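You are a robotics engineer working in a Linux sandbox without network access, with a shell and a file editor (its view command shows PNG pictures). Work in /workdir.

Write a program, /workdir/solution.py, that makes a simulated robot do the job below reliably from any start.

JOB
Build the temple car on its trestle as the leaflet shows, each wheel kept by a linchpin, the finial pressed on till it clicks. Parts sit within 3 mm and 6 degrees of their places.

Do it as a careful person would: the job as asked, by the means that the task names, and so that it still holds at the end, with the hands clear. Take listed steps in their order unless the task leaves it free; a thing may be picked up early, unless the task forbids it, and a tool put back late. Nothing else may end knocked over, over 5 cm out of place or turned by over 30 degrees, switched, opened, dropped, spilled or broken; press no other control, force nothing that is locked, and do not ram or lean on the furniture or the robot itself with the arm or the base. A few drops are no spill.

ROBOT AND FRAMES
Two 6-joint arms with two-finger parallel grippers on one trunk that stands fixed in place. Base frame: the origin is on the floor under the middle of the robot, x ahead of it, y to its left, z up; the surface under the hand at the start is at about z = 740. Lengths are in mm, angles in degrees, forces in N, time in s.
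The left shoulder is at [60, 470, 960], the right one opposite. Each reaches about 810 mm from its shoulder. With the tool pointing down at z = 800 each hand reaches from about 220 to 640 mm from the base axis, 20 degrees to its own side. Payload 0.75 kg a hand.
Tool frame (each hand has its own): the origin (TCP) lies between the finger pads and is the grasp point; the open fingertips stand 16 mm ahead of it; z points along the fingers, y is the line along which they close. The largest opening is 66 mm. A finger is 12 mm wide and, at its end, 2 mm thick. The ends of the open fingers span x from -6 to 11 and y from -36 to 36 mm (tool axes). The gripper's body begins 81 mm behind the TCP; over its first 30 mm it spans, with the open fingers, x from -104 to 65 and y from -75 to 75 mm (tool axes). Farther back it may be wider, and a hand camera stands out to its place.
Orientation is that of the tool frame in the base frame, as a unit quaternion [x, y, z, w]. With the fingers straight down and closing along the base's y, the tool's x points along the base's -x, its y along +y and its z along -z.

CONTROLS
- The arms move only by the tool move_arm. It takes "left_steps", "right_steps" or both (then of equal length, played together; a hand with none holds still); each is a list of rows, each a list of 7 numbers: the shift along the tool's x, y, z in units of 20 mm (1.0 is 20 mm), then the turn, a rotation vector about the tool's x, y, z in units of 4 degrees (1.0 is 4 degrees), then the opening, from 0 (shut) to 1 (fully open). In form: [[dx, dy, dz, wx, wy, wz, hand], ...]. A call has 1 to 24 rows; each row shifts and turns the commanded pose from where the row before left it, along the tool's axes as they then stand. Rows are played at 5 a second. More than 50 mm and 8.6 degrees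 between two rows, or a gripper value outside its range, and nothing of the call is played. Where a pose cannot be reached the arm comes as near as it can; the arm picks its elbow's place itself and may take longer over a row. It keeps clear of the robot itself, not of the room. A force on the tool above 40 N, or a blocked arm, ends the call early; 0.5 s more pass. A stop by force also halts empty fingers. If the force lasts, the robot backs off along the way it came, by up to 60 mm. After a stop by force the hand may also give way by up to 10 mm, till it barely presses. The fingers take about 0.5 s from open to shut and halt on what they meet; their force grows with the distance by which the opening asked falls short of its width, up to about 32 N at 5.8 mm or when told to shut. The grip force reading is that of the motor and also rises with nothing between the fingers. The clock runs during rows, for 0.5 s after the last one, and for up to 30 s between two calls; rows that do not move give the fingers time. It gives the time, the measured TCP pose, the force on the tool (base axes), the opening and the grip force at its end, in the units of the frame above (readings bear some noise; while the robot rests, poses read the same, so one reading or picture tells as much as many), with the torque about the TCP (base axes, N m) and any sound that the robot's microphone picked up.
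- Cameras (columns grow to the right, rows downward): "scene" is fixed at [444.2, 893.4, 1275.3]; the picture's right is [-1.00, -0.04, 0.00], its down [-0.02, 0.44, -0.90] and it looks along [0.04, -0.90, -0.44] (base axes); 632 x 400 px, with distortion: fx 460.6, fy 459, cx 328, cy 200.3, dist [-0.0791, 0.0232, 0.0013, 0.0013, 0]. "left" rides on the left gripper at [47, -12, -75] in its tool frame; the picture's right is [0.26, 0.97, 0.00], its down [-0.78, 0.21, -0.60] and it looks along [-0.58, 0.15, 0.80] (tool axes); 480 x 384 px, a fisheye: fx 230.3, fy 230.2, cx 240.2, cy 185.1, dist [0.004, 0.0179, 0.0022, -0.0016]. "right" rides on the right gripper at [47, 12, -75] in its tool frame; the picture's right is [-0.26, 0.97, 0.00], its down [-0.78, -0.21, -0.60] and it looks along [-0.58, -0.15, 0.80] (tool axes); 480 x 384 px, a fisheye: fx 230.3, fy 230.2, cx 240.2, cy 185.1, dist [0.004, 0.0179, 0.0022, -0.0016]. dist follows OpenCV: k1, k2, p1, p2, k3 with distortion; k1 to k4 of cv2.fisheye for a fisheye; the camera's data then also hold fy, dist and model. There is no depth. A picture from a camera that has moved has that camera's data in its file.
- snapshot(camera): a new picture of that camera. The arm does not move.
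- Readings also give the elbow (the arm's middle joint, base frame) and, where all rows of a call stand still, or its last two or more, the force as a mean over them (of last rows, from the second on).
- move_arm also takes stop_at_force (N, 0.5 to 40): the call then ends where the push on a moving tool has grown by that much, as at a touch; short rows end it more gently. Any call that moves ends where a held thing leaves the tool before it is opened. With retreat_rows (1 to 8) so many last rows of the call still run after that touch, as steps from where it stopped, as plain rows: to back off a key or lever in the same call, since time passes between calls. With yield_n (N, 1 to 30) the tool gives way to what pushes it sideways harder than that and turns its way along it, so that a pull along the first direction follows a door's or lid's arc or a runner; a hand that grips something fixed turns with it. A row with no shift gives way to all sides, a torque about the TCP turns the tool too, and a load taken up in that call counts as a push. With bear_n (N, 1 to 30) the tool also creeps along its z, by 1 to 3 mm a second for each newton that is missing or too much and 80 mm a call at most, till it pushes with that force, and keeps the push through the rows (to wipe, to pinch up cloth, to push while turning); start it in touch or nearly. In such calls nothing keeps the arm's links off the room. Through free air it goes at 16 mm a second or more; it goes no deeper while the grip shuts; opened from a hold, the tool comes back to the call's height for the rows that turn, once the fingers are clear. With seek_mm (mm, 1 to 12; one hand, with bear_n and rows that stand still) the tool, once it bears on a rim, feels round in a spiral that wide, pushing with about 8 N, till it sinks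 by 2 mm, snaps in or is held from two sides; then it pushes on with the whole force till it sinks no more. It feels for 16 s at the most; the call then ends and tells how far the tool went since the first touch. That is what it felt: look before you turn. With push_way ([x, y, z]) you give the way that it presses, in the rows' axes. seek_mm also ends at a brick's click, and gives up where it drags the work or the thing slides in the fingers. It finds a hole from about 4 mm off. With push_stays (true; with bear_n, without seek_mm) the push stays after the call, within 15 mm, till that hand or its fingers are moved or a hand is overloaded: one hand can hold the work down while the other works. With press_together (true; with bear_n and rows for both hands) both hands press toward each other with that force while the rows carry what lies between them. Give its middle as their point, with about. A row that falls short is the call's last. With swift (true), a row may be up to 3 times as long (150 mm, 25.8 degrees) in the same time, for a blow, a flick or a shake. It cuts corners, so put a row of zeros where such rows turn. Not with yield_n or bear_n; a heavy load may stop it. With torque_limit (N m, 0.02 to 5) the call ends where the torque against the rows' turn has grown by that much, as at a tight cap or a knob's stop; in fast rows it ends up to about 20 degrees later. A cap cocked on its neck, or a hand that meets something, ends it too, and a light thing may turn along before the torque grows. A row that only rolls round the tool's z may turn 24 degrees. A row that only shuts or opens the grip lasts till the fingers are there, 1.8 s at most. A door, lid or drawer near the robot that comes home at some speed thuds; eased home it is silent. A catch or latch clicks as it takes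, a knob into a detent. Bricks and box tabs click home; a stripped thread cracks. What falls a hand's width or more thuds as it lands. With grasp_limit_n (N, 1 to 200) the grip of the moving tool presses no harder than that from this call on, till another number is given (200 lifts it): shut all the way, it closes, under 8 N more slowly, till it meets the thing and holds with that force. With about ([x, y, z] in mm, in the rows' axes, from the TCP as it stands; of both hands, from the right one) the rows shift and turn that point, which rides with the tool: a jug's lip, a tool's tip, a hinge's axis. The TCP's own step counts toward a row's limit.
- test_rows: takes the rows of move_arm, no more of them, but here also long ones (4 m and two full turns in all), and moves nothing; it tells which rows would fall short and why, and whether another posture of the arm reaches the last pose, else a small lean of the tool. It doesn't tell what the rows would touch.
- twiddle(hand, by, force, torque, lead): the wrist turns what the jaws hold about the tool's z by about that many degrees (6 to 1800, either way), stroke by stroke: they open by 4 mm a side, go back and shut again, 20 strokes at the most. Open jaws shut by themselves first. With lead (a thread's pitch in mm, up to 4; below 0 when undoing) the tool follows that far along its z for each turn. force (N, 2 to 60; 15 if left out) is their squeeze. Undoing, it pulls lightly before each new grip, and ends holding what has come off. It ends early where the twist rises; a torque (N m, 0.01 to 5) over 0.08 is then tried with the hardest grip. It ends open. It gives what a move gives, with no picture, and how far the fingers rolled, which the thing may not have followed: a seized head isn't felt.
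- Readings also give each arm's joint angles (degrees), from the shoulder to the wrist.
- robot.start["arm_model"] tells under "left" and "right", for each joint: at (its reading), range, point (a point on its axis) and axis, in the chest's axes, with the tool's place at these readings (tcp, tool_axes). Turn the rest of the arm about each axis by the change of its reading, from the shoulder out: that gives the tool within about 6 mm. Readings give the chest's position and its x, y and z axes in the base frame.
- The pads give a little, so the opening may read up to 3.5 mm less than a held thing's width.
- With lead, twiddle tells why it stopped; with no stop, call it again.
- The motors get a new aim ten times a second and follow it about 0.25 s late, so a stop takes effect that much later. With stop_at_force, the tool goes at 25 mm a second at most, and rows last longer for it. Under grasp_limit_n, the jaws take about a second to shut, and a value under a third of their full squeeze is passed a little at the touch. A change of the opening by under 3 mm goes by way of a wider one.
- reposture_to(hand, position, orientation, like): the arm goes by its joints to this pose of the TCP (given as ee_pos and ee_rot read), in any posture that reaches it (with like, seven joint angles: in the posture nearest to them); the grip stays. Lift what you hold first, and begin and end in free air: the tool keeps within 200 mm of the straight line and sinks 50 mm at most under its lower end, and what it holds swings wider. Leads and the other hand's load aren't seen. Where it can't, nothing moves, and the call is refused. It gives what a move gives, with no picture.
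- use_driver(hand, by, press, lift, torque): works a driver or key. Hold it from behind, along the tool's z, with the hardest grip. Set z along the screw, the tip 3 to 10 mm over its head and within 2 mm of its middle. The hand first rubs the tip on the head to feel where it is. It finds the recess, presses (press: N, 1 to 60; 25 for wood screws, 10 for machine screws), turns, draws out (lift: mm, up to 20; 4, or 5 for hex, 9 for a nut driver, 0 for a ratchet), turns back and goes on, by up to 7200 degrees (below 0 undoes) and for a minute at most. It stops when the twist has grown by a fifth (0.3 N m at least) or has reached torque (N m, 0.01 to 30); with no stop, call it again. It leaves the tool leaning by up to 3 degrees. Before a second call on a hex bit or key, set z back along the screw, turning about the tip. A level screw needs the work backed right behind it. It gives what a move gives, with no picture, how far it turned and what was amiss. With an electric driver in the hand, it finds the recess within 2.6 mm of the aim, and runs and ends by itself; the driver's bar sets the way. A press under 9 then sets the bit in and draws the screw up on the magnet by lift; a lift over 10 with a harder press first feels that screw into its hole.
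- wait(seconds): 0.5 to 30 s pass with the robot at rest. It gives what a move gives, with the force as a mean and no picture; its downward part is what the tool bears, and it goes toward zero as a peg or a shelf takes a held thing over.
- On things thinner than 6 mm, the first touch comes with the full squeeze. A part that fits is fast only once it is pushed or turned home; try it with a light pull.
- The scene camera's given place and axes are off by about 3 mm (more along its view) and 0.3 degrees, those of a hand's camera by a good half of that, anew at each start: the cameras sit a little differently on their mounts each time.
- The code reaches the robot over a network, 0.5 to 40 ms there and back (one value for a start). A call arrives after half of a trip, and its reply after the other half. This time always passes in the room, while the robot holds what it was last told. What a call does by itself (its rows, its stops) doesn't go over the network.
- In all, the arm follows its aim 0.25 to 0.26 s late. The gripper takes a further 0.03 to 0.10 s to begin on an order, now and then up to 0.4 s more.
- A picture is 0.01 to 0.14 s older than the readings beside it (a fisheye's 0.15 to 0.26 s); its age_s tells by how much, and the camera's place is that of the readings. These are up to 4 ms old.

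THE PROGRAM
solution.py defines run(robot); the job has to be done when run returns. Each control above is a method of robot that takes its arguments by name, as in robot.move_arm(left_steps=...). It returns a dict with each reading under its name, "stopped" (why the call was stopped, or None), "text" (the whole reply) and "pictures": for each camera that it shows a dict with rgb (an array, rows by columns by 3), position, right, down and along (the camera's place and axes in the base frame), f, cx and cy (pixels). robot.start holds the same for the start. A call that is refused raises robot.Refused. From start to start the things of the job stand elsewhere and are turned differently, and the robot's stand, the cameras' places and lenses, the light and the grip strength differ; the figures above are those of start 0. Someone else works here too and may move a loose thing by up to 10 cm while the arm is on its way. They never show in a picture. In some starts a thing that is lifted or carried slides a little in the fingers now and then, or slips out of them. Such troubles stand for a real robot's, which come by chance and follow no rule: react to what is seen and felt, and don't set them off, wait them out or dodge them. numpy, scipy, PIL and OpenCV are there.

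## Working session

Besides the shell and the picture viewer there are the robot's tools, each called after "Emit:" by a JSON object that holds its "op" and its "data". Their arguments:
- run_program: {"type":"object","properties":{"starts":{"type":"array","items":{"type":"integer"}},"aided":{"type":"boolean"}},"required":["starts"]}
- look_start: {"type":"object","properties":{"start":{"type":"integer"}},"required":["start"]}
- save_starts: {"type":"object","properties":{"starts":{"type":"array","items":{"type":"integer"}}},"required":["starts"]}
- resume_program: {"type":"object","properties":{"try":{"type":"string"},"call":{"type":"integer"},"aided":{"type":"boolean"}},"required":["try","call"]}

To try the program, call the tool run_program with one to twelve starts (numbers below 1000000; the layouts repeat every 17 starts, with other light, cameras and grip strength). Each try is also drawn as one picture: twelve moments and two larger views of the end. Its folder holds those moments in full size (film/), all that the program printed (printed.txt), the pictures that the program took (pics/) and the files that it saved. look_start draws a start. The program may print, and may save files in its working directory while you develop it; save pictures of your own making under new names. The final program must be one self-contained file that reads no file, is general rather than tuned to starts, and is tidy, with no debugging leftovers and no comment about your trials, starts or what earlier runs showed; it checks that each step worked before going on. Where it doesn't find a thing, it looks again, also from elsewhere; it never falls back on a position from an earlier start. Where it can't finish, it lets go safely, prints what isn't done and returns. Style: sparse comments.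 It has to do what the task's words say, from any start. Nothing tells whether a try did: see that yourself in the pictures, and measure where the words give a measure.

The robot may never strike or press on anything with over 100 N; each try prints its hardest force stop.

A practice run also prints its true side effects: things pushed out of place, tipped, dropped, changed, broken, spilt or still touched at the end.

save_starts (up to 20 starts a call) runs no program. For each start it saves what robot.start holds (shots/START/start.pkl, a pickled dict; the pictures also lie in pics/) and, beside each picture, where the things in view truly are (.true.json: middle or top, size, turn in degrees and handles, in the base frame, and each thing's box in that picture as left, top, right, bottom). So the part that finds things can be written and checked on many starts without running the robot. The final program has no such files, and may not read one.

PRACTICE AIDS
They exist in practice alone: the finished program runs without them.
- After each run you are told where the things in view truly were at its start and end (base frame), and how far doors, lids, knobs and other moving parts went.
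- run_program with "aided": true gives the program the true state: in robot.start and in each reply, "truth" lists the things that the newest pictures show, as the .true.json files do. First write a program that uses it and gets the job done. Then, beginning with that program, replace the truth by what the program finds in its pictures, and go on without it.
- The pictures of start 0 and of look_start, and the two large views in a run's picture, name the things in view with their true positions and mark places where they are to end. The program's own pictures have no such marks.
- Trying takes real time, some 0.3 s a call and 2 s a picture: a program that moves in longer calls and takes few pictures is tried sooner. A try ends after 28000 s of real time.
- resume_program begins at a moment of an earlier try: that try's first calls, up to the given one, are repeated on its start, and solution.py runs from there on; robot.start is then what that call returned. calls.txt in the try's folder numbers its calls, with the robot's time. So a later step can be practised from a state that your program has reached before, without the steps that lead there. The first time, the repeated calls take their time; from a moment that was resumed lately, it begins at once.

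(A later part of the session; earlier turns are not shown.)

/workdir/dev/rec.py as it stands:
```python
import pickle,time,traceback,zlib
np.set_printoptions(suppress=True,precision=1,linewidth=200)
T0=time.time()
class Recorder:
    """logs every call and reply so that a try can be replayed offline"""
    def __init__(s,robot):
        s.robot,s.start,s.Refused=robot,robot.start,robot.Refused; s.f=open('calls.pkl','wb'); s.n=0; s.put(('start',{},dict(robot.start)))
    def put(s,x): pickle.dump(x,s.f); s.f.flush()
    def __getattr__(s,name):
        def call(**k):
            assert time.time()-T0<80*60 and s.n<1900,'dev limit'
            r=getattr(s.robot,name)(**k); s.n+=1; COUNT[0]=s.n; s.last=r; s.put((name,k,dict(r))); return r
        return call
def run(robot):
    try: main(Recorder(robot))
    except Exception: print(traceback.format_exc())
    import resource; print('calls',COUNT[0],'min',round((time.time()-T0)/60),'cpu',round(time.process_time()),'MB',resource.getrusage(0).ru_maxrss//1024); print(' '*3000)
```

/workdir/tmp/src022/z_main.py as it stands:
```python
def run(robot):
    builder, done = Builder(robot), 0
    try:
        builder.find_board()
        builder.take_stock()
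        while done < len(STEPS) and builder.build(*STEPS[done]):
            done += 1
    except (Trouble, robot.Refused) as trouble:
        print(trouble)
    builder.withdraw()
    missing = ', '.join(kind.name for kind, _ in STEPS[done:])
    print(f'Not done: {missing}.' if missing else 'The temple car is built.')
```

Emit:
{"op": "run_program", "data": {"starts": [114,115,116,131,132,133,104,109,100,105], "aided": true}}

```text
start 114: the program ran to its end; ended at 202 s after 113 calls; force stops 0; side effects: car orange is still touched; picture: runs/022_start114/film.png
truly, at the start (base frame, mm): red wheel middle [400.0, 79.0, 786.0], turned -3.0 degrees; black linchpin middle [479.0, 208.0, 779.0], turned -90.0 degrees; red wheel middle [324.0, 237.0, 786.0], turned 2.0 degrees; black linchpin middle [479.0, 253.0, 779.0], turned -90.0 degrees; red wheel middle [356.0, -36.0, 786.0], turned 166.0 degrees; black linchpin middle [479.0, -112.0, 779.0], turned -90.0 degrees; red wheel middle [356.0, -157.0, 786.0], turned 1.0 degrees; black linchpin middle [479.0, -157.0, 779.0], turned -90.0 degrees; green pillar middle [569.0, 203.0, 806.0], turned -90.0 degrees; green pillar middle [569.0, 258.0, 806.0], turned -90.0 degrees; green pillar middle [569.0, -107.0, 806.0], turned -90.0 degrees; green pillar middle [569.0, -162.0, 806.0], turned -90.0 degrees; lotus seat middle [459.0, 428.0, 782.0], turned -97.0 degrees; car roof middle [356.0, 359.0, 803.0], turned -93.0 degrees; orange dome middle [505.0, -230.0, 767.0], turned 89.0 degrees; blue dome middle [452.0, -391.0, 760.0], turned -64.0 degrees
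truly, at the end (base frame, mm): red wheel middle [400.0, 79.0, 786.0], turned -3.0 degrees; black linchpin middle [479.0, 208.0, 779.0], turned -90.0 degrees; red wheel middle [324.0, 237.0, 786.0], turned 2.0 degrees; black linchpin middle [479.0, 253.0, 779.0], turned -90.0 degrees; red wheel middle [356.0, -36.0, 786.0], turned 166.0 degrees; black linchpin middle [479.0, -112.0, 779.0], turned -90.0 degrees; red wheel middle [356.0, -157.0, 786.0], turned 1.0 degrees; black linchpin middle [479.0, -157.0, 779.0], turned -90.0 degrees; green pillar middle [569.0, 203.0, 806.0], turned -90.0 degrees; green pillar middle [569.0, 258.0, 806.0], turned -90.0 degrees; green pillar middle [569.0, -107.0, 806.0], turned -90.0 degrees; green pillar middle [569.0, -162.0, 806.0], turned -90.0 degrees; lotus seat middle [459.0, 428.0, 782.0], turned -97.0 degrees; car roof middle [356.0, 359.0, 803.0], turned -93.0 degrees; orange dome middle [485.0, -11.0, 918.0], turned 78.0 degrees; blue dome middle [452.0, -392.0, 760.0], turned -65.0 degrees

start 115: the program ran to its end; ended at 750 s after 626 calls; force stops 0; side effects: none; picture: runs/022_start115/film.png
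truly, at the start (base frame, mm): red wheel middle [356.0, 141.0, 786.0], turned 167.0 degrees; black linchpin middle [479.0, 208.0, 779.0], turned -90.0 degrees; red wheel middle [332.0, 274.0, 786.0], turned 180.0 degrees; black linchpin middle [479.0, 253.0, 779.0], turned -90.0 degrees; red wheel middle [343.0, 9.0, 786.0], turned -109.0 degrees; black linchpin middle [479.0, -112.0, 779.0], turned -90.0 degrees; red wheel middle [389.0, -167.0, 786.0], turned -90.0 degrees; black linchpin middle [479.0, -157.0, 779.0], turned -90.0 degrees; green pillar middle [569.0, 203.0, 806.0], turned -90.0 degrees; green pillar middle [569.0, 258.0, 806.0], turned -90.0 degrees; green pillar middle [569.0, -107.0, 806.0], turned -90.0 degrees; green pillar middle [569.0, -162.0, 806.0], turned -90.0 degrees; lotus seat middle [391.0, 418.0, 782.0], turned -166.0 degrees; car roof middle [544.0, 373.0, 812.0], turned -90.0 degrees; orange dome middle [563.0, -48.0, 767.0], turned -94.0 degrees; blue dome middle [545.0, -354.0, 766.0], turned 174.0 degrees
truly, at the end (base frame, mm): red wheel middle [467.0, 111.0, 789.0], turned -90.0 degrees; red wheel middle [562.0, 111.0, 789.0], turned -90.0 degrees; black linchpin middle [563.0, 130.0, 795.0], turned -65.0 degrees; red wheel middle [466.0, -16.0, 789.0], turned -90.0 degrees; black linchpin middle [479.0, -112.0, 779.0], turned -90.0 degrees; red wheel middle [562.0, -15.0, 789.0], turned 90.0 degrees; black linchpin middle [562.0, -34.0, 795.0], turned -106.0 degrees; green pillar middle [569.0, 203.0, 806.0], turned -90.0 degrees; green pillar middle [569.0, 258.0, 806.0], turned -90.0 degrees; green pillar middle [569.0, -107.0, 806.0], turned -90.0 degrees; green pillar middle [569.0, -162.0, 806.0], turned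 -90.0 degrees; lotus seat middle [391.0, 418.0, 782.0], turned -165.0 degrees; car roof middle [544.0, 373.0, 812.0], turned -90.0 degrees; orange dome middle [400.0, -296.0, 767.0], turned -123.0 degrees; blue dome middle [545.0, -354.0, 766.0], turned 174.0 degrees; white dome middle [680.0, -113.0, 751.0], turned 109.0 degrees

start 116: the program ran to its end; ended at 816 s after 639 calls; force stops 0; side effects: none; picture: runs/022_start116/film.png
truly, at the start (base frame, mm): red wheel middle [322.0, 120.0, 786.0], turned -175.0 degrees; black linchpin middle [479.0, 208.0, 779.0], turned -90.0 degrees; red wheel middle [316.0, 236.0, 786.0], turned -52.0 degrees; black linchpin middle [479.0, 253.0, 779.0], turned -90.0 degrees; red wheel middle [415.0, -87.0, 786.0], turned -155.0 degrees; black linchpin middle [479.0, -112.0, 779.0], turned -90.0 degrees; red wheel middle [433.0, -176.0, 786.0], turned 136.0 degrees; black linchpin middle [479.0, -157.0, 779.0], turned -90.0 degrees; green pillar middle [569.0, 203.0, 806.0], turned -90.0 degrees; green pillar middle [569.0, 258.0, 806.0], turned -90.0 degrees; green pillar middle [569.0, -107.0, 806.0], turned -90.0 degrees; green pillar middle [569.0, -162.0, 806.0], turned -90.0 degrees; lotus seat middle [395.0, 113.0, 782.0], turned 151.0 degrees; car roof middle [544.0, 373.0, 812.0], turned -90.0 degrees; orange dome middle [327.0, -67.0, 767.0], turned 173.0 degrees; blue dome middle [375.0, -317.0, 766.0], turned 162.0 degrees
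truly, at the end (base frame, mm): red wheel middle [466.0, 110.0, 789.0], turned -90.0 degrees; black linchpin middle [479.0, 208.0, 779.0], turned -90.0 degrees; red wheel middle [562.0, 110.0, 789.0], turned 90.0 degrees; black linchpin middle [563.0, 130.0, 795.0], turned -71.0 degrees; red wheel middle [467.0, -17.0, 789.0], turned -90.0 degrees; black linchpin middle [479.0, -112.0, 779.0], turned -90.0 degrees; red wheel middle [563.0, -14.0, 789.0], turned -90.0 degrees; black linchpin middle [563.0, -34.0, 795.0], turned -105.0 degrees; green pillar middle [569.0, 203.0, 806.0], turned -90.0 degrees; green pillar middle [569.0, 258.0, 806.0], turned -90.0 degrees; green pillar middle [569.0, -107.0, 806.0], turned -90.0 degrees; green pillar middle [569.0, -162.0, 806.0], turned -90.0 degrees; lotus seat middle [395.0, 113.0, 782.0], turned 151.0 degrees; car roof middle [544.0, 373.0, 812.0], turned -90.0 degrees; orange dome middle [460.0, -236.0, 767.0], turned 81.0 degrees; blue dome middle [375.0, -317.0, 766.0], turned 162.0 degrees

start 131: the program ran to its end; ended at 798 s after 664 calls; force stops 0; side effects: none; picture: runs/022_start131/film.png
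truly, at the start (base frame, mm): red wheel middle [400.0, 79.0, 786.0], turned -3.0 degrees; black linchpin middle [479.0, 208.0, 779.0], turned -90.0 degrees; red wheel middle [324.0, 237.0, 786.0], turned 2.0 degrees; black linchpin middle [479.0, 253.0, 779.0], turned -90.0 degrees; red wheel middle [356.0, -36.0, 786.0], turned 166.0 degrees; black linchpin middle [479.0, -112.0, 779.0], turned -90.0 degrees; red wheel middle [356.0, -157.0, 786.0], turned 1.0 degrees; black linchpin middle [479.0, -157.0, 779.0], turned -90.0 degrees; green pillar middle [569.0, 203.0, 806.0], turned -90.0 degrees; green pillar middle [569.0, 258.0, 806.0], turned -90.0 degrees; green pillar middle [569.0, -107.0, 806.0], turned -90.0 degrees; green pillar middle [569.0, -162.0, 806.0], turned -90.0 degrees; lotus seat middle [459.0, 428.0, 782.0], turned -97.0 degrees; car roof middle [356.0, 359.0, 803.0], turned -93.0 degrees; orange dome middle [505.0, -230.0, 767.0], turned 89.0 degrees; blue dome middle [452.0, -391.0, 760.0], turned -64.0 degrees
truly, at the end (base frame, mm): red wheel middle [466.0, 110.0, 789.0], turned -90.0 degrees; black linchpin middle [479.0, 208.0, 779.0], turned -90.0 degrees; red wheel middle [562.0, 110.0, 789.0], turned 90.0 degrees; black linchpin middle [562.0, 130.0, 795.0], turned -72.0 degrees; red wheel middle [467.0, -16.0, 789.0], turned 90.0 degrees; black linchpin middle [479.0, -112.0, 779.0], turned -90.0 degrees; red wheel middle [562.0, -13.0, 789.0], turned 90.0 degrees; black linchpin middle [563.0, -33.0, 795.0], turned -118.0 degrees; green pillar middle [569.0, 203.0, 806.0], turned -90.0 degrees; green pillar middle [569.0, 258.0, 806.0], turned -90.0 degrees; green pillar middle [569.0, -107.0, 806.0], turned -90.0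 degrees; green pillar middle [569.0, -162.0, 806.0], turned -90.0 degrees; lotus seat middle [459.0, 428.0, 782.0], turned -97.0 degrees; car roof middle [356.0, 359.0, 803.0], turned -93.0 degrees; orange dome middle [461.0, -221.0, 767.0], turned 91.0 degrees; blue dome middle [452.0, -392.0, 760.0], turned -65.0 degrees

start 132: the program ran to its end; ended at 42 s after 26 calls; force stops 0; side effects: none; picture: runs/022_start132/film.png
truly, at the start (base frame, mm): red wheel middle [356.0, 141.0, 786.0], turned 167.0 degrees; black linchpin middle [479.0, 208.0, 779.0], turned -90.0 degrees; red wheel middle [332.0, 274.0, 786.0], turned 180.0 degrees; black linchpin middle [479.0, 253.0, 779.0], turned -90.0 degrees; red wheel middle [343.0, 9.0, 786.0], turned -109.0 degrees; black linchpin middle [479.0, -112.0, 779.0], turned -90.0 degrees; red wheel middle [389.0, -167.0, 786.0], turned -90.0 degrees; black linchpin middle [479.0, -157.0, 779.0], turned -90.0 degrees; green pillar middle [569.0, 203.0, 806.0], turned -90.0 degrees; green pillar middle [569.0, 258.0, 806.0], turned -90.0 degrees; green pillar middle [569.0, -107.0, 806.0], turned -90.0 degrees; green pillar middle [569.0, -162.0, 806.0], turned -90.0 degrees; lotus seat middle [391.0, 418.0, 782.0], turned -165.0 degrees; car roof middle [544.0, 373.0, 812.0], turned -90.0 degrees; orange dome middle [563.0, -48.0, 767.0], turned -93.0 degrees; blue dome middle [545.0, -354.0, 766.0], turned 174.0 degrees
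truly, at the end (base frame, mm): red wheel middle [356.0, 141.0, 786.0], turned 167.0 degrees; black linchpin middle [479.0, 208.0, 779.0], turned -90.0 degrees; red wheel middle [332.0, 274.0, 786.0], turned 180.0 degrees; black linchpin middle [479.0, 253.0, 779.0], turned -90.0 degrees; red wheel middle [343.0, 9.0, 786.0], turned -109.0 degrees; black linchpin middle [479.0, -112.0, 779.0], turned -90.0 degrees; red wheel middle [389.0, -167.0, 786.0], turned -90.0 degrees; black linchpin middle [479.0, -157.0, 779.0], turned -90.0 degrees; green pillar middle [569.0, 203.0, 806.0], turned -90.0 degrees; green pillar middle [569.0, 258.0, 806.0], turned -90.0 degrees; green pillar middle [569.0, -107.0, 806.0], turned -90.0 degrees; green pillar middle [569.0, -162.0, 806.0], turned -90.0 degrees; lotus seat middle [391.0, 418.0, 782.0], turned -165.0 degrees; car roof middle [544.0, 373.0, 812.0], turned -90.0 degrees; orange dome middle [563.0, -48.0, 767.0], turned -93.0 degrees; blue dome middle [545.0, -354.0, 766.0], turned 174.0 degrees

start 133: the program ran to its end; ended at 830 s after 628 calls; force stops 0; side effects: none; picture: runs/022_start133/film.png
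truly, at the start (base frame, mm): red wheel middle [322.0, 120.0, 786.0], turned -175.0 degrees; black linchpin middle [479.0, 208.0, 779.0], turned -90.0 degrees; red wheel middle [316.0, 236.0, 786.0], turned -52.0 degrees; black linchpin middle [479.0, 253.0, 779.0], turned -90.0 degrees; red wheel middle [415.0, -87.0, 786.0], turned -155.0 degrees; black linchpin middle [479.0, -112.0, 779.0], turned -90.0 degrees; red wheel middle [433.0, -176.0, 786.0], turned 136.0 degrees; black linchpin middle [479.0, -157.0, 779.0], turned -90.0 degrees; green pillar middle [569.0, 203.0, 806.0], turned -90.0 degrees; green pillar middle [569.0, 258.0, 806.0], turned -90.0 degrees; green pillar middle [569.0, -107.0, 806.0], turned -90.0 degrees; green pillar middle [569.0, -162.0, 806.0], turned -90.0 degrees; lotus seat middle [395.0, 113.0, 782.0], turned 151.0 degrees; car roof middle [544.0, 373.0, 812.0], turned -90.0 degrees; orange dome middle [327.0, -67.0, 767.0], turned 173.0 degrees; blue dome middle [375.0, -317.0, 766.0], turned 162.0 degrees
truly, at the end (base frame, mm): red wheel middle [466.0, 110.0, 789.0], turned -91.0 degrees; black linchpin middle [479.0, 208.0, 779.0], turned -90.0 degrees; red wheel middle [562.0, 110.0, 789.0], turned 89.0 degrees; black linchpin middle [563.0, 130.0, 795.0], turned -72.0 degrees; red wheel middle [465.0, -15.0, 789.0], turned -90.0 degrees; black linchpin middle [479.0, -112.0, 779.0], turned -90.0 degrees; red wheel middle [561.0, -13.0, 789.0], turned -90.0 degrees; black linchpin middle [561.0, -35.0, 795.0], turned -118.0 degrees; green pillar middle [569.0, 203.0, 806.0], turned -90.0 degrees; green pillar middle [569.0, 258.0, 806.0], turned -90.0 degrees; green pillar middle [569.0, -107.0, 806.0], turned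 -90.0 degrees; green pillar middle [569.0, -162.0, 806.0], turned -90.0 degrees; lotus seat middle [395.0, 113.0, 782.0], turned 151.0 degrees; car roof middle [544.0, 373.0, 812.0], turned -90.0 degrees; orange dome middle [462.0, -235.0, 767.0], turned 137.0 degrees; blue dome middle [375.0, -317.0, 766.0], turned 162.0 degrees

start 104: the program ran to its end; ended at 948 s after 708 calls; force stops 0; side effects: none; picture: runs/022_start104/film.png
truly, at the start (base frame, mm): red wheel middle [321.0, 248.0, 786.0], turned -173.0 degrees; black linchpin middle [479.0, 308.0, 779.0], turned -90.0 degrees; red wheel middle [361.0, 407.0, 786.0], turned 7.0 degrees; black linchpin middle [479.0, 353.0, 779.0], turned -90.0 degrees; red wheel middle [349.0, 42.0, 786.0], turned -18.0 degrees; black linchpin middle [479.0, -12.0, 779.0], turned -90.0 degrees; red wheel middle [357.0, -59.0, 787.0], turned 154.0 degrees; black linchpin middle [479.0, -57.0, 779.0], turned -90.0 degrees; green pillar middle [569.0, 303.0, 806.0], turned -90.0 degrees; green pillar middle [569.0, 358.0, 806.0], turned -90.0 degrees; green pillar middle [569.0, -7.0, 806.0], turned -90.0 degrees; green pillar middle [569.0, -62.0, 806.0], turned -90.0 degrees; lotus seat middle [356.0, 320.0, 782.0], turned 75.0 degrees; car roof middle [544.0, 473.0, 812.0], turned -90.0 degrees; orange dome middle [596.0, -246.0, 767.0], turned 144.0 degrees; blue dome middle [417.0, 31.0, 766.0], turned 60.0 degrees
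truly, at the end (base frame, mm): red wheel middle [466.0, 211.0, 789.0], turned -90.0 degrees; black linchpin middle [479.0, 308.0, 779.0], turned -90.0 degrees; red wheel middle [562.0, 211.0, 789.0], turned 90.0 degrees; black linchpin middle [561.0, 230.0, 795.0], turned 105.0 degrees; red wheel middle [467.0, 87.0, 789.0], turned -90.0 degrees; black linchpin middle [479.0, -12.0, 779.0], turned -90.0 degrees; red wheel middle [563.0, 87.0, 789.0], turned -90.0 degrees; black linchpin middle [563.0, 67.0, 795.0], turned -133.0 degrees; green pillar middle [569.0, 303.0, 806.0], turned -90.0 degrees; green pillar middle [569.0, 358.0, 806.0], turned -90.0 degrees; green pillar middle [569.0, -7.0, 806.0], turned -90.0 degrees; green pillar middle [569.0, -62.0, 806.0], turned -90.0 degrees; lotus seat middle [356.0, 320.0, 782.0], turned 75.0 degrees; car roof middle [544.0, 473.0, 812.0], turned -90.0 degrees; orange dome middle [490.0, -197.0, 767.0], turned 161.0 degrees; blue dome middle [370.0, 117.0, 766.0], turned 70.0 degrees

start 109: the program ran to its end; ended at 806 s after 648 calls; force stops 0; side effects: none; picture: runs/022_start109/film.png
truly, at the start (base frame, mm): red wheel middle [350.0, 156.0, 786.0], turned -81.0 degrees; black linchpin middle [479.0, 258.0, 779.0], turned -90.0 degrees; red wheel middle [331.0, 299.0, 786.0], turned 111.0 degrees; black linchpin middle [479.0, 303.0, 779.0], turned -90.0 degrees; red wheel middle [321.0, 11.0, 786.0], turned 76.0 degrees; black linchpin middle [479.0, -62.0, 779.0], turned -90.0 degrees; red wheel middle [426.0, -89.0, 786.0], turned -28.0 degrees; black linchpin middle [479.0, -107.0, 779.0], turned -90.0 degrees; green pillar middle [569.0, 253.0, 806.0], turned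 -90.0 degrees; green pillar middle [569.0, 308.0, 806.0], turned -90.0 degrees; green pillar middle [569.0, -57.0, 806.0], turned -90.0 degrees; green pillar middle [569.0, -112.0, 806.0], turned -90.0 degrees; lotus seat middle [358.0, 108.0, 782.0], turned 91.0 degrees; car roof middle [544.0, 423.0, 812.0], turned -90.0 degrees; orange dome middle [517.0, 7.0, 767.0], turned 145.0 degrees; blue dome middle [305.0, -119.0, 761.0], turned 27.0 degrees
truly, at the end (base frame, mm): red wheel middle [465.0, 162.0, 789.0], turned -89.0 degrees; black linchpin middle [479.0, 258.0, 779.0], turned -90.0 degrees; red wheel middle [562.0, 162.0, 789.0], turned -89.0 degrees; black linchpin middle [562.0, 181.0, 795.0], turned -74.0 degrees; red wheel middle [467.0, 36.0, 789.0], turned 91.0 degrees; black linchpin middle [479.0, -62.0, 779.0], turned -90.0 degrees; red wheel middle [563.0, 38.0, 789.0], turned 91.0 degrees; black linchpin middle [563.0, 17.0, 795.0], turned -134.0 degrees; green pillar middle [569.0, 253.0, 806.0], turned -90.0 degrees; green pillar middle [569.0, 308.0, 806.0], turned -90.0 degrees; green pillar middle [569.0, -57.0, 806.0], turned -90.0 degrees; green pillar middle [569.0, -112.0, 806.0], turned -90.0 degrees; lotus seat middle [358.0, 108.0, 782.0], turned 91.0 degrees; car roof middle [544.0, 423.0, 812.0], turned -90.0 degrees; orange dome middle [520.0, -246.0, 767.0], turned 172.0 degrees; blue dome middle [305.0, -119.0, 761.0], turned 26.0 degrees

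start 100: the program ran to its end; ended at 216 s after 110 calls; force stops 0; side effects: none; picture: runs/022_start100/film.png
truly, at the start (base frame, mm): red wheel middle [345.0, 77.0, 786.0], turned 131.0 degrees; black linchpin middle [479.0, 208.0, 779.0], turned -90.0 degrees; red wheel middle [319.0, 240.0, 786.0], turned 34.0 degrees; black linchpin middle [479.0, 253.0, 779.0], turned -90.0 degrees; red wheel middle [316.0, -115.0, 786.0], turned -161.0 degrees; black linchpin middle [479.0, -112.0, 779.0], turned -90.0 degrees; red wheel middle [324.0, -182.0, 786.0], turned 103.0 degrees; black linchpin middle [479.0, -157.0, 779.0], turned -90.0 degrees; green pillar middle [569.0, 203.0, 806.0], turned -90.0 degrees; green pillar middle [569.0, 258.0, 806.0], turned -90.0 degrees; green pillar middle [569.0, -107.0, 806.0], turned -90.0 degrees; green pillar middle [569.0, -162.0, 806.0], turned -90.0 degrees; lotus seat middle [382.0, 293.0, 782.0], turned -109.0 degrees; car roof middle [431.0, 402.0, 803.0], turned -98.0 degrees; orange dome middle [522.0, -348.0, 767.0], turned -52.0 degrees; blue dome middle [405.0, -338.0, 766.0], turned 21.0 degrees
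truly, at the end (base frame, mm): red wheel middle [345.0, 77.0, 786.0], turned 131.0 degrees; black linchpin middle [479.0, 208.0, 779.0], turned -90.0 degrees; red wheel middle [319.0, 240.0, 786.0], turned 34.0 degrees; black linchpin middle [479.0, 253.0, 779.0], turned -90.0 degrees; black linchpin middle [479.0, -112.0, 779.0], turned -90.0 degrees; red wheel middle [324.0, -182.0, 786.0], turned 103.0 degrees; black linchpin middle [479.0, -157.0, 779.0], turned -90.0 degrees; green pillar middle [569.0, 203.0, 806.0], turned -90.0 degrees; green pillar middle [569.0, 258.0, 806.0], turned -90.0 degrees; green pillar middle [569.0, -107.0, 806.0], turned -90.0 degrees; green pillar middle [569.0, -162.0, 806.0], turned -90.0 degrees; lotus seat middle [382.0, 293.0, 782.0], turned -109.0 degrees; car roof middle [431.0, 402.0, 803.0], turned -98.0 degrees; orange dome middle [592.0, -295.0, 767.0], turned -65.0 degrees; blue dome middle [405.0, -338.0, 766.0], turned 21.0 degrees; white dome middle [292.0, -285.0, 751.0], turned 175.0 degrees

start 105: the program ran to its end; ended at 859 s after 687 calls; force stops 0; side effects: none; picture: runs/022_start105/film.png
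truly, at the start (base frame, mm): red wheel middle [329.0, 194.0, 786.0], turned -116.0 degrees; black linchpin middle [479.0, 208.0, 779.0], turned -90.0 degrees; red wheel middle [349.0, 320.0, 786.0], turned -42.0 degrees; black linchpin middle [479.0, 253.0, 779.0], turned -90.0 degrees; red wheel middle [389.0, -76.0, 786.0], turned -110.0 degrees; black linchpin middle [479.0, -112.0, 779.0], turned -90.0 degrees; red wheel middle [321.0, -167.0, 786.0], turned 76.0 degrees; black linchpin middle [479.0, -157.0, 779.0], turned -90.0 degrees; green pillar middle [569.0, 203.0, 806.0], turned -90.0 degrees; green pillar middle [569.0, 258.0, 806.0], turned -90.0 degrees; green pillar middle [569.0, -107.0, 806.0], turned -90.0 degrees; green pillar middle [569.0, -162.0, 806.0], turned -90.0 degrees; lotus seat middle [360.0, 127.0, 782.0], turned -99.0 degrees; car roof middle [544.0, 373.0, 812.0], turned -90.0 degrees; orange dome middle [625.0, -216.0, 767.0], turned 9.0 degrees; blue dome middle [374.0, -2.0, 766.0], turned -37.0 degrees
truly, at the end (base frame, mm): red wheel middle [466.0, 111.0, 789.0], turned 90.0 degrees; black linchpin middle [479.0, 208.0, 779.0], turned -90.0 degrees; red wheel middle [562.0, 112.0, 789.0], turned 90.0 degrees; black linchpin middle [561.0, 130.0, 795.0], turned -73.0 degrees; red wheel middle [467.0, -15.0, 789.0], turned -90.0 degrees; black linchpin middle [479.0, -112.0, 779.0], turned -90.0 degrees; red wheel middle [563.0, -14.0, 789.0], turned 90.0 degrees; black linchpin middle [563.0, -33.0, 795.0], turned -106.0 degrees; green pillar middle [569.0, 203.0, 806.0], turned -90.0 degrees; green pillar middle [569.0, 258.0, 806.0], turned -90.0 degrees; green pillar middle [569.0, -107.0, 806.0], turned -90.0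 degrees; green pillar middle [569.0, -162.0, 806.0], turned -90.0 degrees; lotus seat middle [360.0, 127.0, 782.0], turned -99.0 degrees; car roof middle [544.0, 373.0, 812.0], turned -90.0 degrees; orange dome middle [506.0, -220.0, 767.0], turned 89.0 degrees; blue dome middle [374.0, -2.0, 766.0], turned -37.0 degrees
```

```bash
cd /workdir && ls runs | tail -12 && for s in 114 132 100; do echo "== $s"; tail -n 25 runs/022_start$s/printed.txt | cut -c1-220; done
```

```text
021_start132
021_start133
022_start100
022_start104
022_start105
022_start109
022_start114
022_start115
022_start116
022_start131
022_start132
022_start133
== 114
Traceback (most recent call last):
  File "solution.py", line 1864, in run
    try: main(Recorder(robot))
         ~~~~^^^^^^^^^^^^^^^^^
  File "solution.py", line 1824, in main
    b.put(a,min(S,key=lambda s:b.aim_at(a,s,18*EZ)[1]))
    ~~~~~^^^^^^^^^^^^^^^^^^^^^^^^^^^^^^^^^^^^^^^^^^^^^^
  File "solution.py", line 1554, in put
    self.travel(arm, arm.solve(shifted(goal, lift) @ inv(arm.hold)), 28)
    ~~~~~~~~~~~^^^^^^^^^^^^^^^^^^^^^^^^^^^^^^^^^^^^^^^^^^^^^^^^^^^^^^^^^
  File "solution.py", line 1029, in travel
    path = self.route(arm, goal)
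  File "solution.py", line 1022, in route
    if all(free(*edge, margin) for edge in sorted(zip(path, path[1:]), key=lambda edge: lengths[edge])):
       ~~~^^^^^^^^^^^^^^^^^^^^^^^^^^^^^^^^^^^^^^^^^^^^^^^^^^^^^^^^^^^^^^^^^^^^^^^^^^^^^^^^^^^^^^^^^^^^^
  File "solution.py", line 1022, in <genexpr>
    if all(free(*edge, margin) for edge in sorted(zip(path, path[1:]), key=lambda edge: lengths[edge])):
           ~~~~^^^^^^^^^^^^^^^
  File "solution.py", line 1009, in free
    q = np.linspace(nodes[i], nodes[j], int(lengths[i, j] / (1.6 * DEG)) + 2)
                                        ~~~^^^^^^^^^^^^^^^^^^^^^^^^^^^^^
ValueError: cannot convert float NaN to integer

calls 113 min 6 cpu 49 MB 351
                                                                                                                                                                                                                            
== 132
26 leaflet 23.25 [176.0 236.0 -18.0]
26 errors ([-0.2 0.3 -0.5 1.3 0.9 -0.7 -1.0 -4.8 1.6 0.0 -0.1 -0.1] [0.3 0.2 -0.2 -1.5 0.7 1.3 -3.9 8.2 3.2 -0.1 -0.1 0.2]) ([-453.0 421.2 201.6] [-451.9 -517.8 203.2])
26 found roof 0.88 ([30.2 325.3 54.3] [0.0 0.0 1.0])
26 found orange dome 1.00 ([48.5 -96.5 9.0] [-0.0 -0.0 1.0])
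26 found blue dome 1.20 ([30.8 -402.5 8.7] [-0.0 0.0 1.0])
26 found lotus seat 1.00 ([-123.1 369.9 24.2] [-0.0 0.0 1.0])
26 found wheel 0.79 ([-170.9 -38.7 28.1] [0.3 0.9 -0.0])
26 found wheel 0.81 ([-125.0 -215.1 27.9] [0.0 1.0 -0.0])
26 found wheel 0.97 ([-158.3 92.9 28.2] [1.0 -0.2 -0.0])
26 found wheel 0.97 ([-182.0 226.0 28.3] [1.0 -0.0 -0.0])
26 found finial 1.31 ([-60.9 -248.2 17.2] [0.0 -0.0 1.0])
26 found white dome 0.97 ([165.7 -160.5 -7.0] [-0.0 -0.0 -1.0])
Traceback (most recent call last):
  File "solution.py", line 1864, in run
    try: main(Recorder(robot))
         ~~~~^^^^^^^^^^^^^^^^^
  File "solution.py", line 1817, in main
    note('MODE',MODE[0],g.arm.name,g.cost,np.arctan2(-g.tool[2,0],-g.tool[2,2])/DEG); MODE[0]=None
                        ^^^^^^^^^^
AttributeError: 'NoneType' object has no attribute 'name'

calls 26 min 3 cpu 34 MB 351
                                                                                                                                                                                                                            
== 100
no free way for the right arm
84 set down 6.35 [-40.0 -345.0 0.0] [0.0 0.0 1.0]
84 TROUBLE
no free way for the right arm
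84 set down 6.35 [-40.0 -345.0 0.0] [0.0 0.0 1.0]
84 TROUBLE
no free way for the right arm
84 set down 6.35 [-40.0 -345.0 0.0] [0.0 0.0 1.0]
84 TROUBLE
no free way for the right arm
84 set down 6.35 [-40.0 -345.0 0.0] [0.0 0.0 1.0]
84 TROUBLE
no free way for the right arm
84 set down 6.35 [-40.0 -345.0 0.0] [0.0 0.0 1.0]
84 TROUBLE
no free way for the right arm
84 set down 6.35 [-40.0 -345.0 0.0] [0.0 0.0 1.0]
84 TROUBLE
no free way for the right arm
84 set down 6.35 [-40.0 -345.0 0.0] [0.0 0.0 1.0]
84 TROUBLE
no free way for the right arm
False
calls 110 min 13 cpu 401 MB 348
                                                                                                                                                                                                                            
```

```bash
cd /workdir && cat tmp/dome.py && cat build.sh && wc -l src/*
```

```text
_grasps=grasps; MODE=[None]
def grasps(kind,count):
    t,w,c=_grasps(kind,count)
    if MODE[0] is None: return t,w,c
    tilt=np.arctan2(-t[:,0,2,0],-t[:,0,2,2])/DEG
    k=(np.abs(tilt)<30 if MODE[0]==1 else (tilt>54)&(tilt<66))&(w[:,0]>53.9); t=t[k].copy()
    if MODE[0]==2: t[...,:3,3]+=3.5*unit(t[...,:3,2]*(1,1,0))
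    return t,w[k],c[k]
def main(robot):
    b=Builder(robot); b.find_board(); b.take_stock(); part=[p for p in b.parts if p.kind is ORANGE][0]
    seed=int(abs(robot.start['left_force'][0]*1000+robot.start['right_force'][1]*100+robot.start['left_ee_pos'][0]*10+robot.start['right_force'][2]*10))
    for i in range(7):
        try:
            MODE[0]=None; b.tidy()
            for a in b.arms:
                if a.load: b.deliver(a,False)
            MODE[0]=(seed+i)%3; g=b.best_grasp(part,b.styles(part,count=72))
            if g.cost>12: MODE[0]=None; g=b.best_grasp(part,b.styles(part,count=72))
            note('MODE',MODE[0],g.arm.name,g.cost,np.arctan2(-g.tool[2,0],-g.tool[2,2])/DEG); MODE[0]=None
            b.pick(g); a=g.arm
            for z in (260,200,150):
                goal,c=b.aim_at(a,frame((-30,60*SIDE[a.name],z)),EZ)
                if c<20: b.travel(a,a.solve(goal@inv(a.hold)),28); break
            note('CARRIED',a.width,a.girth)
            S=[resting(ORANGE,s,np.eye(4)[None])[0] for s in b.free_spots(part)]
            b.put(a,min(S,key=lambda s:b.aim_at(a,s,18*EZ)[1]))
        except Trouble as t: note('TROUBLE'); print(t)
    MODE[0]=None
    for step in STEPS[:6]: print(b.build(*step))
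    b.withdraw()
#!/bin/sh
# build.sh dev [script]: recorder + notes; build.sh: the final file
cd /workdir
if [ "$1" = dev ]; then shift; { cat src/[a-y]*.py; sed 's/^def run(/def main(/' src/z_main.py; cat "$@" dev/note.py dev/rec.py; } > solution.py
else cat src/*.py | grep -v -e '^ *note(' -e '^ *sketch(' > solution.py; fi
python -m py_compile solution.py
  100 src/a_base.py
  180 src/b_shapes.py
  141 src/c_models.py
  198 src/d_vision.py
   92 src/dd_find.py
  243 src/e_arm.py
  116 src/f_motion.py
  229 src/g_sight.py
  150 src/h_grasp.py
  136 src/i_fit.py
  200 src/j_main.py
   12 src/z_main.py
 1797 total
```

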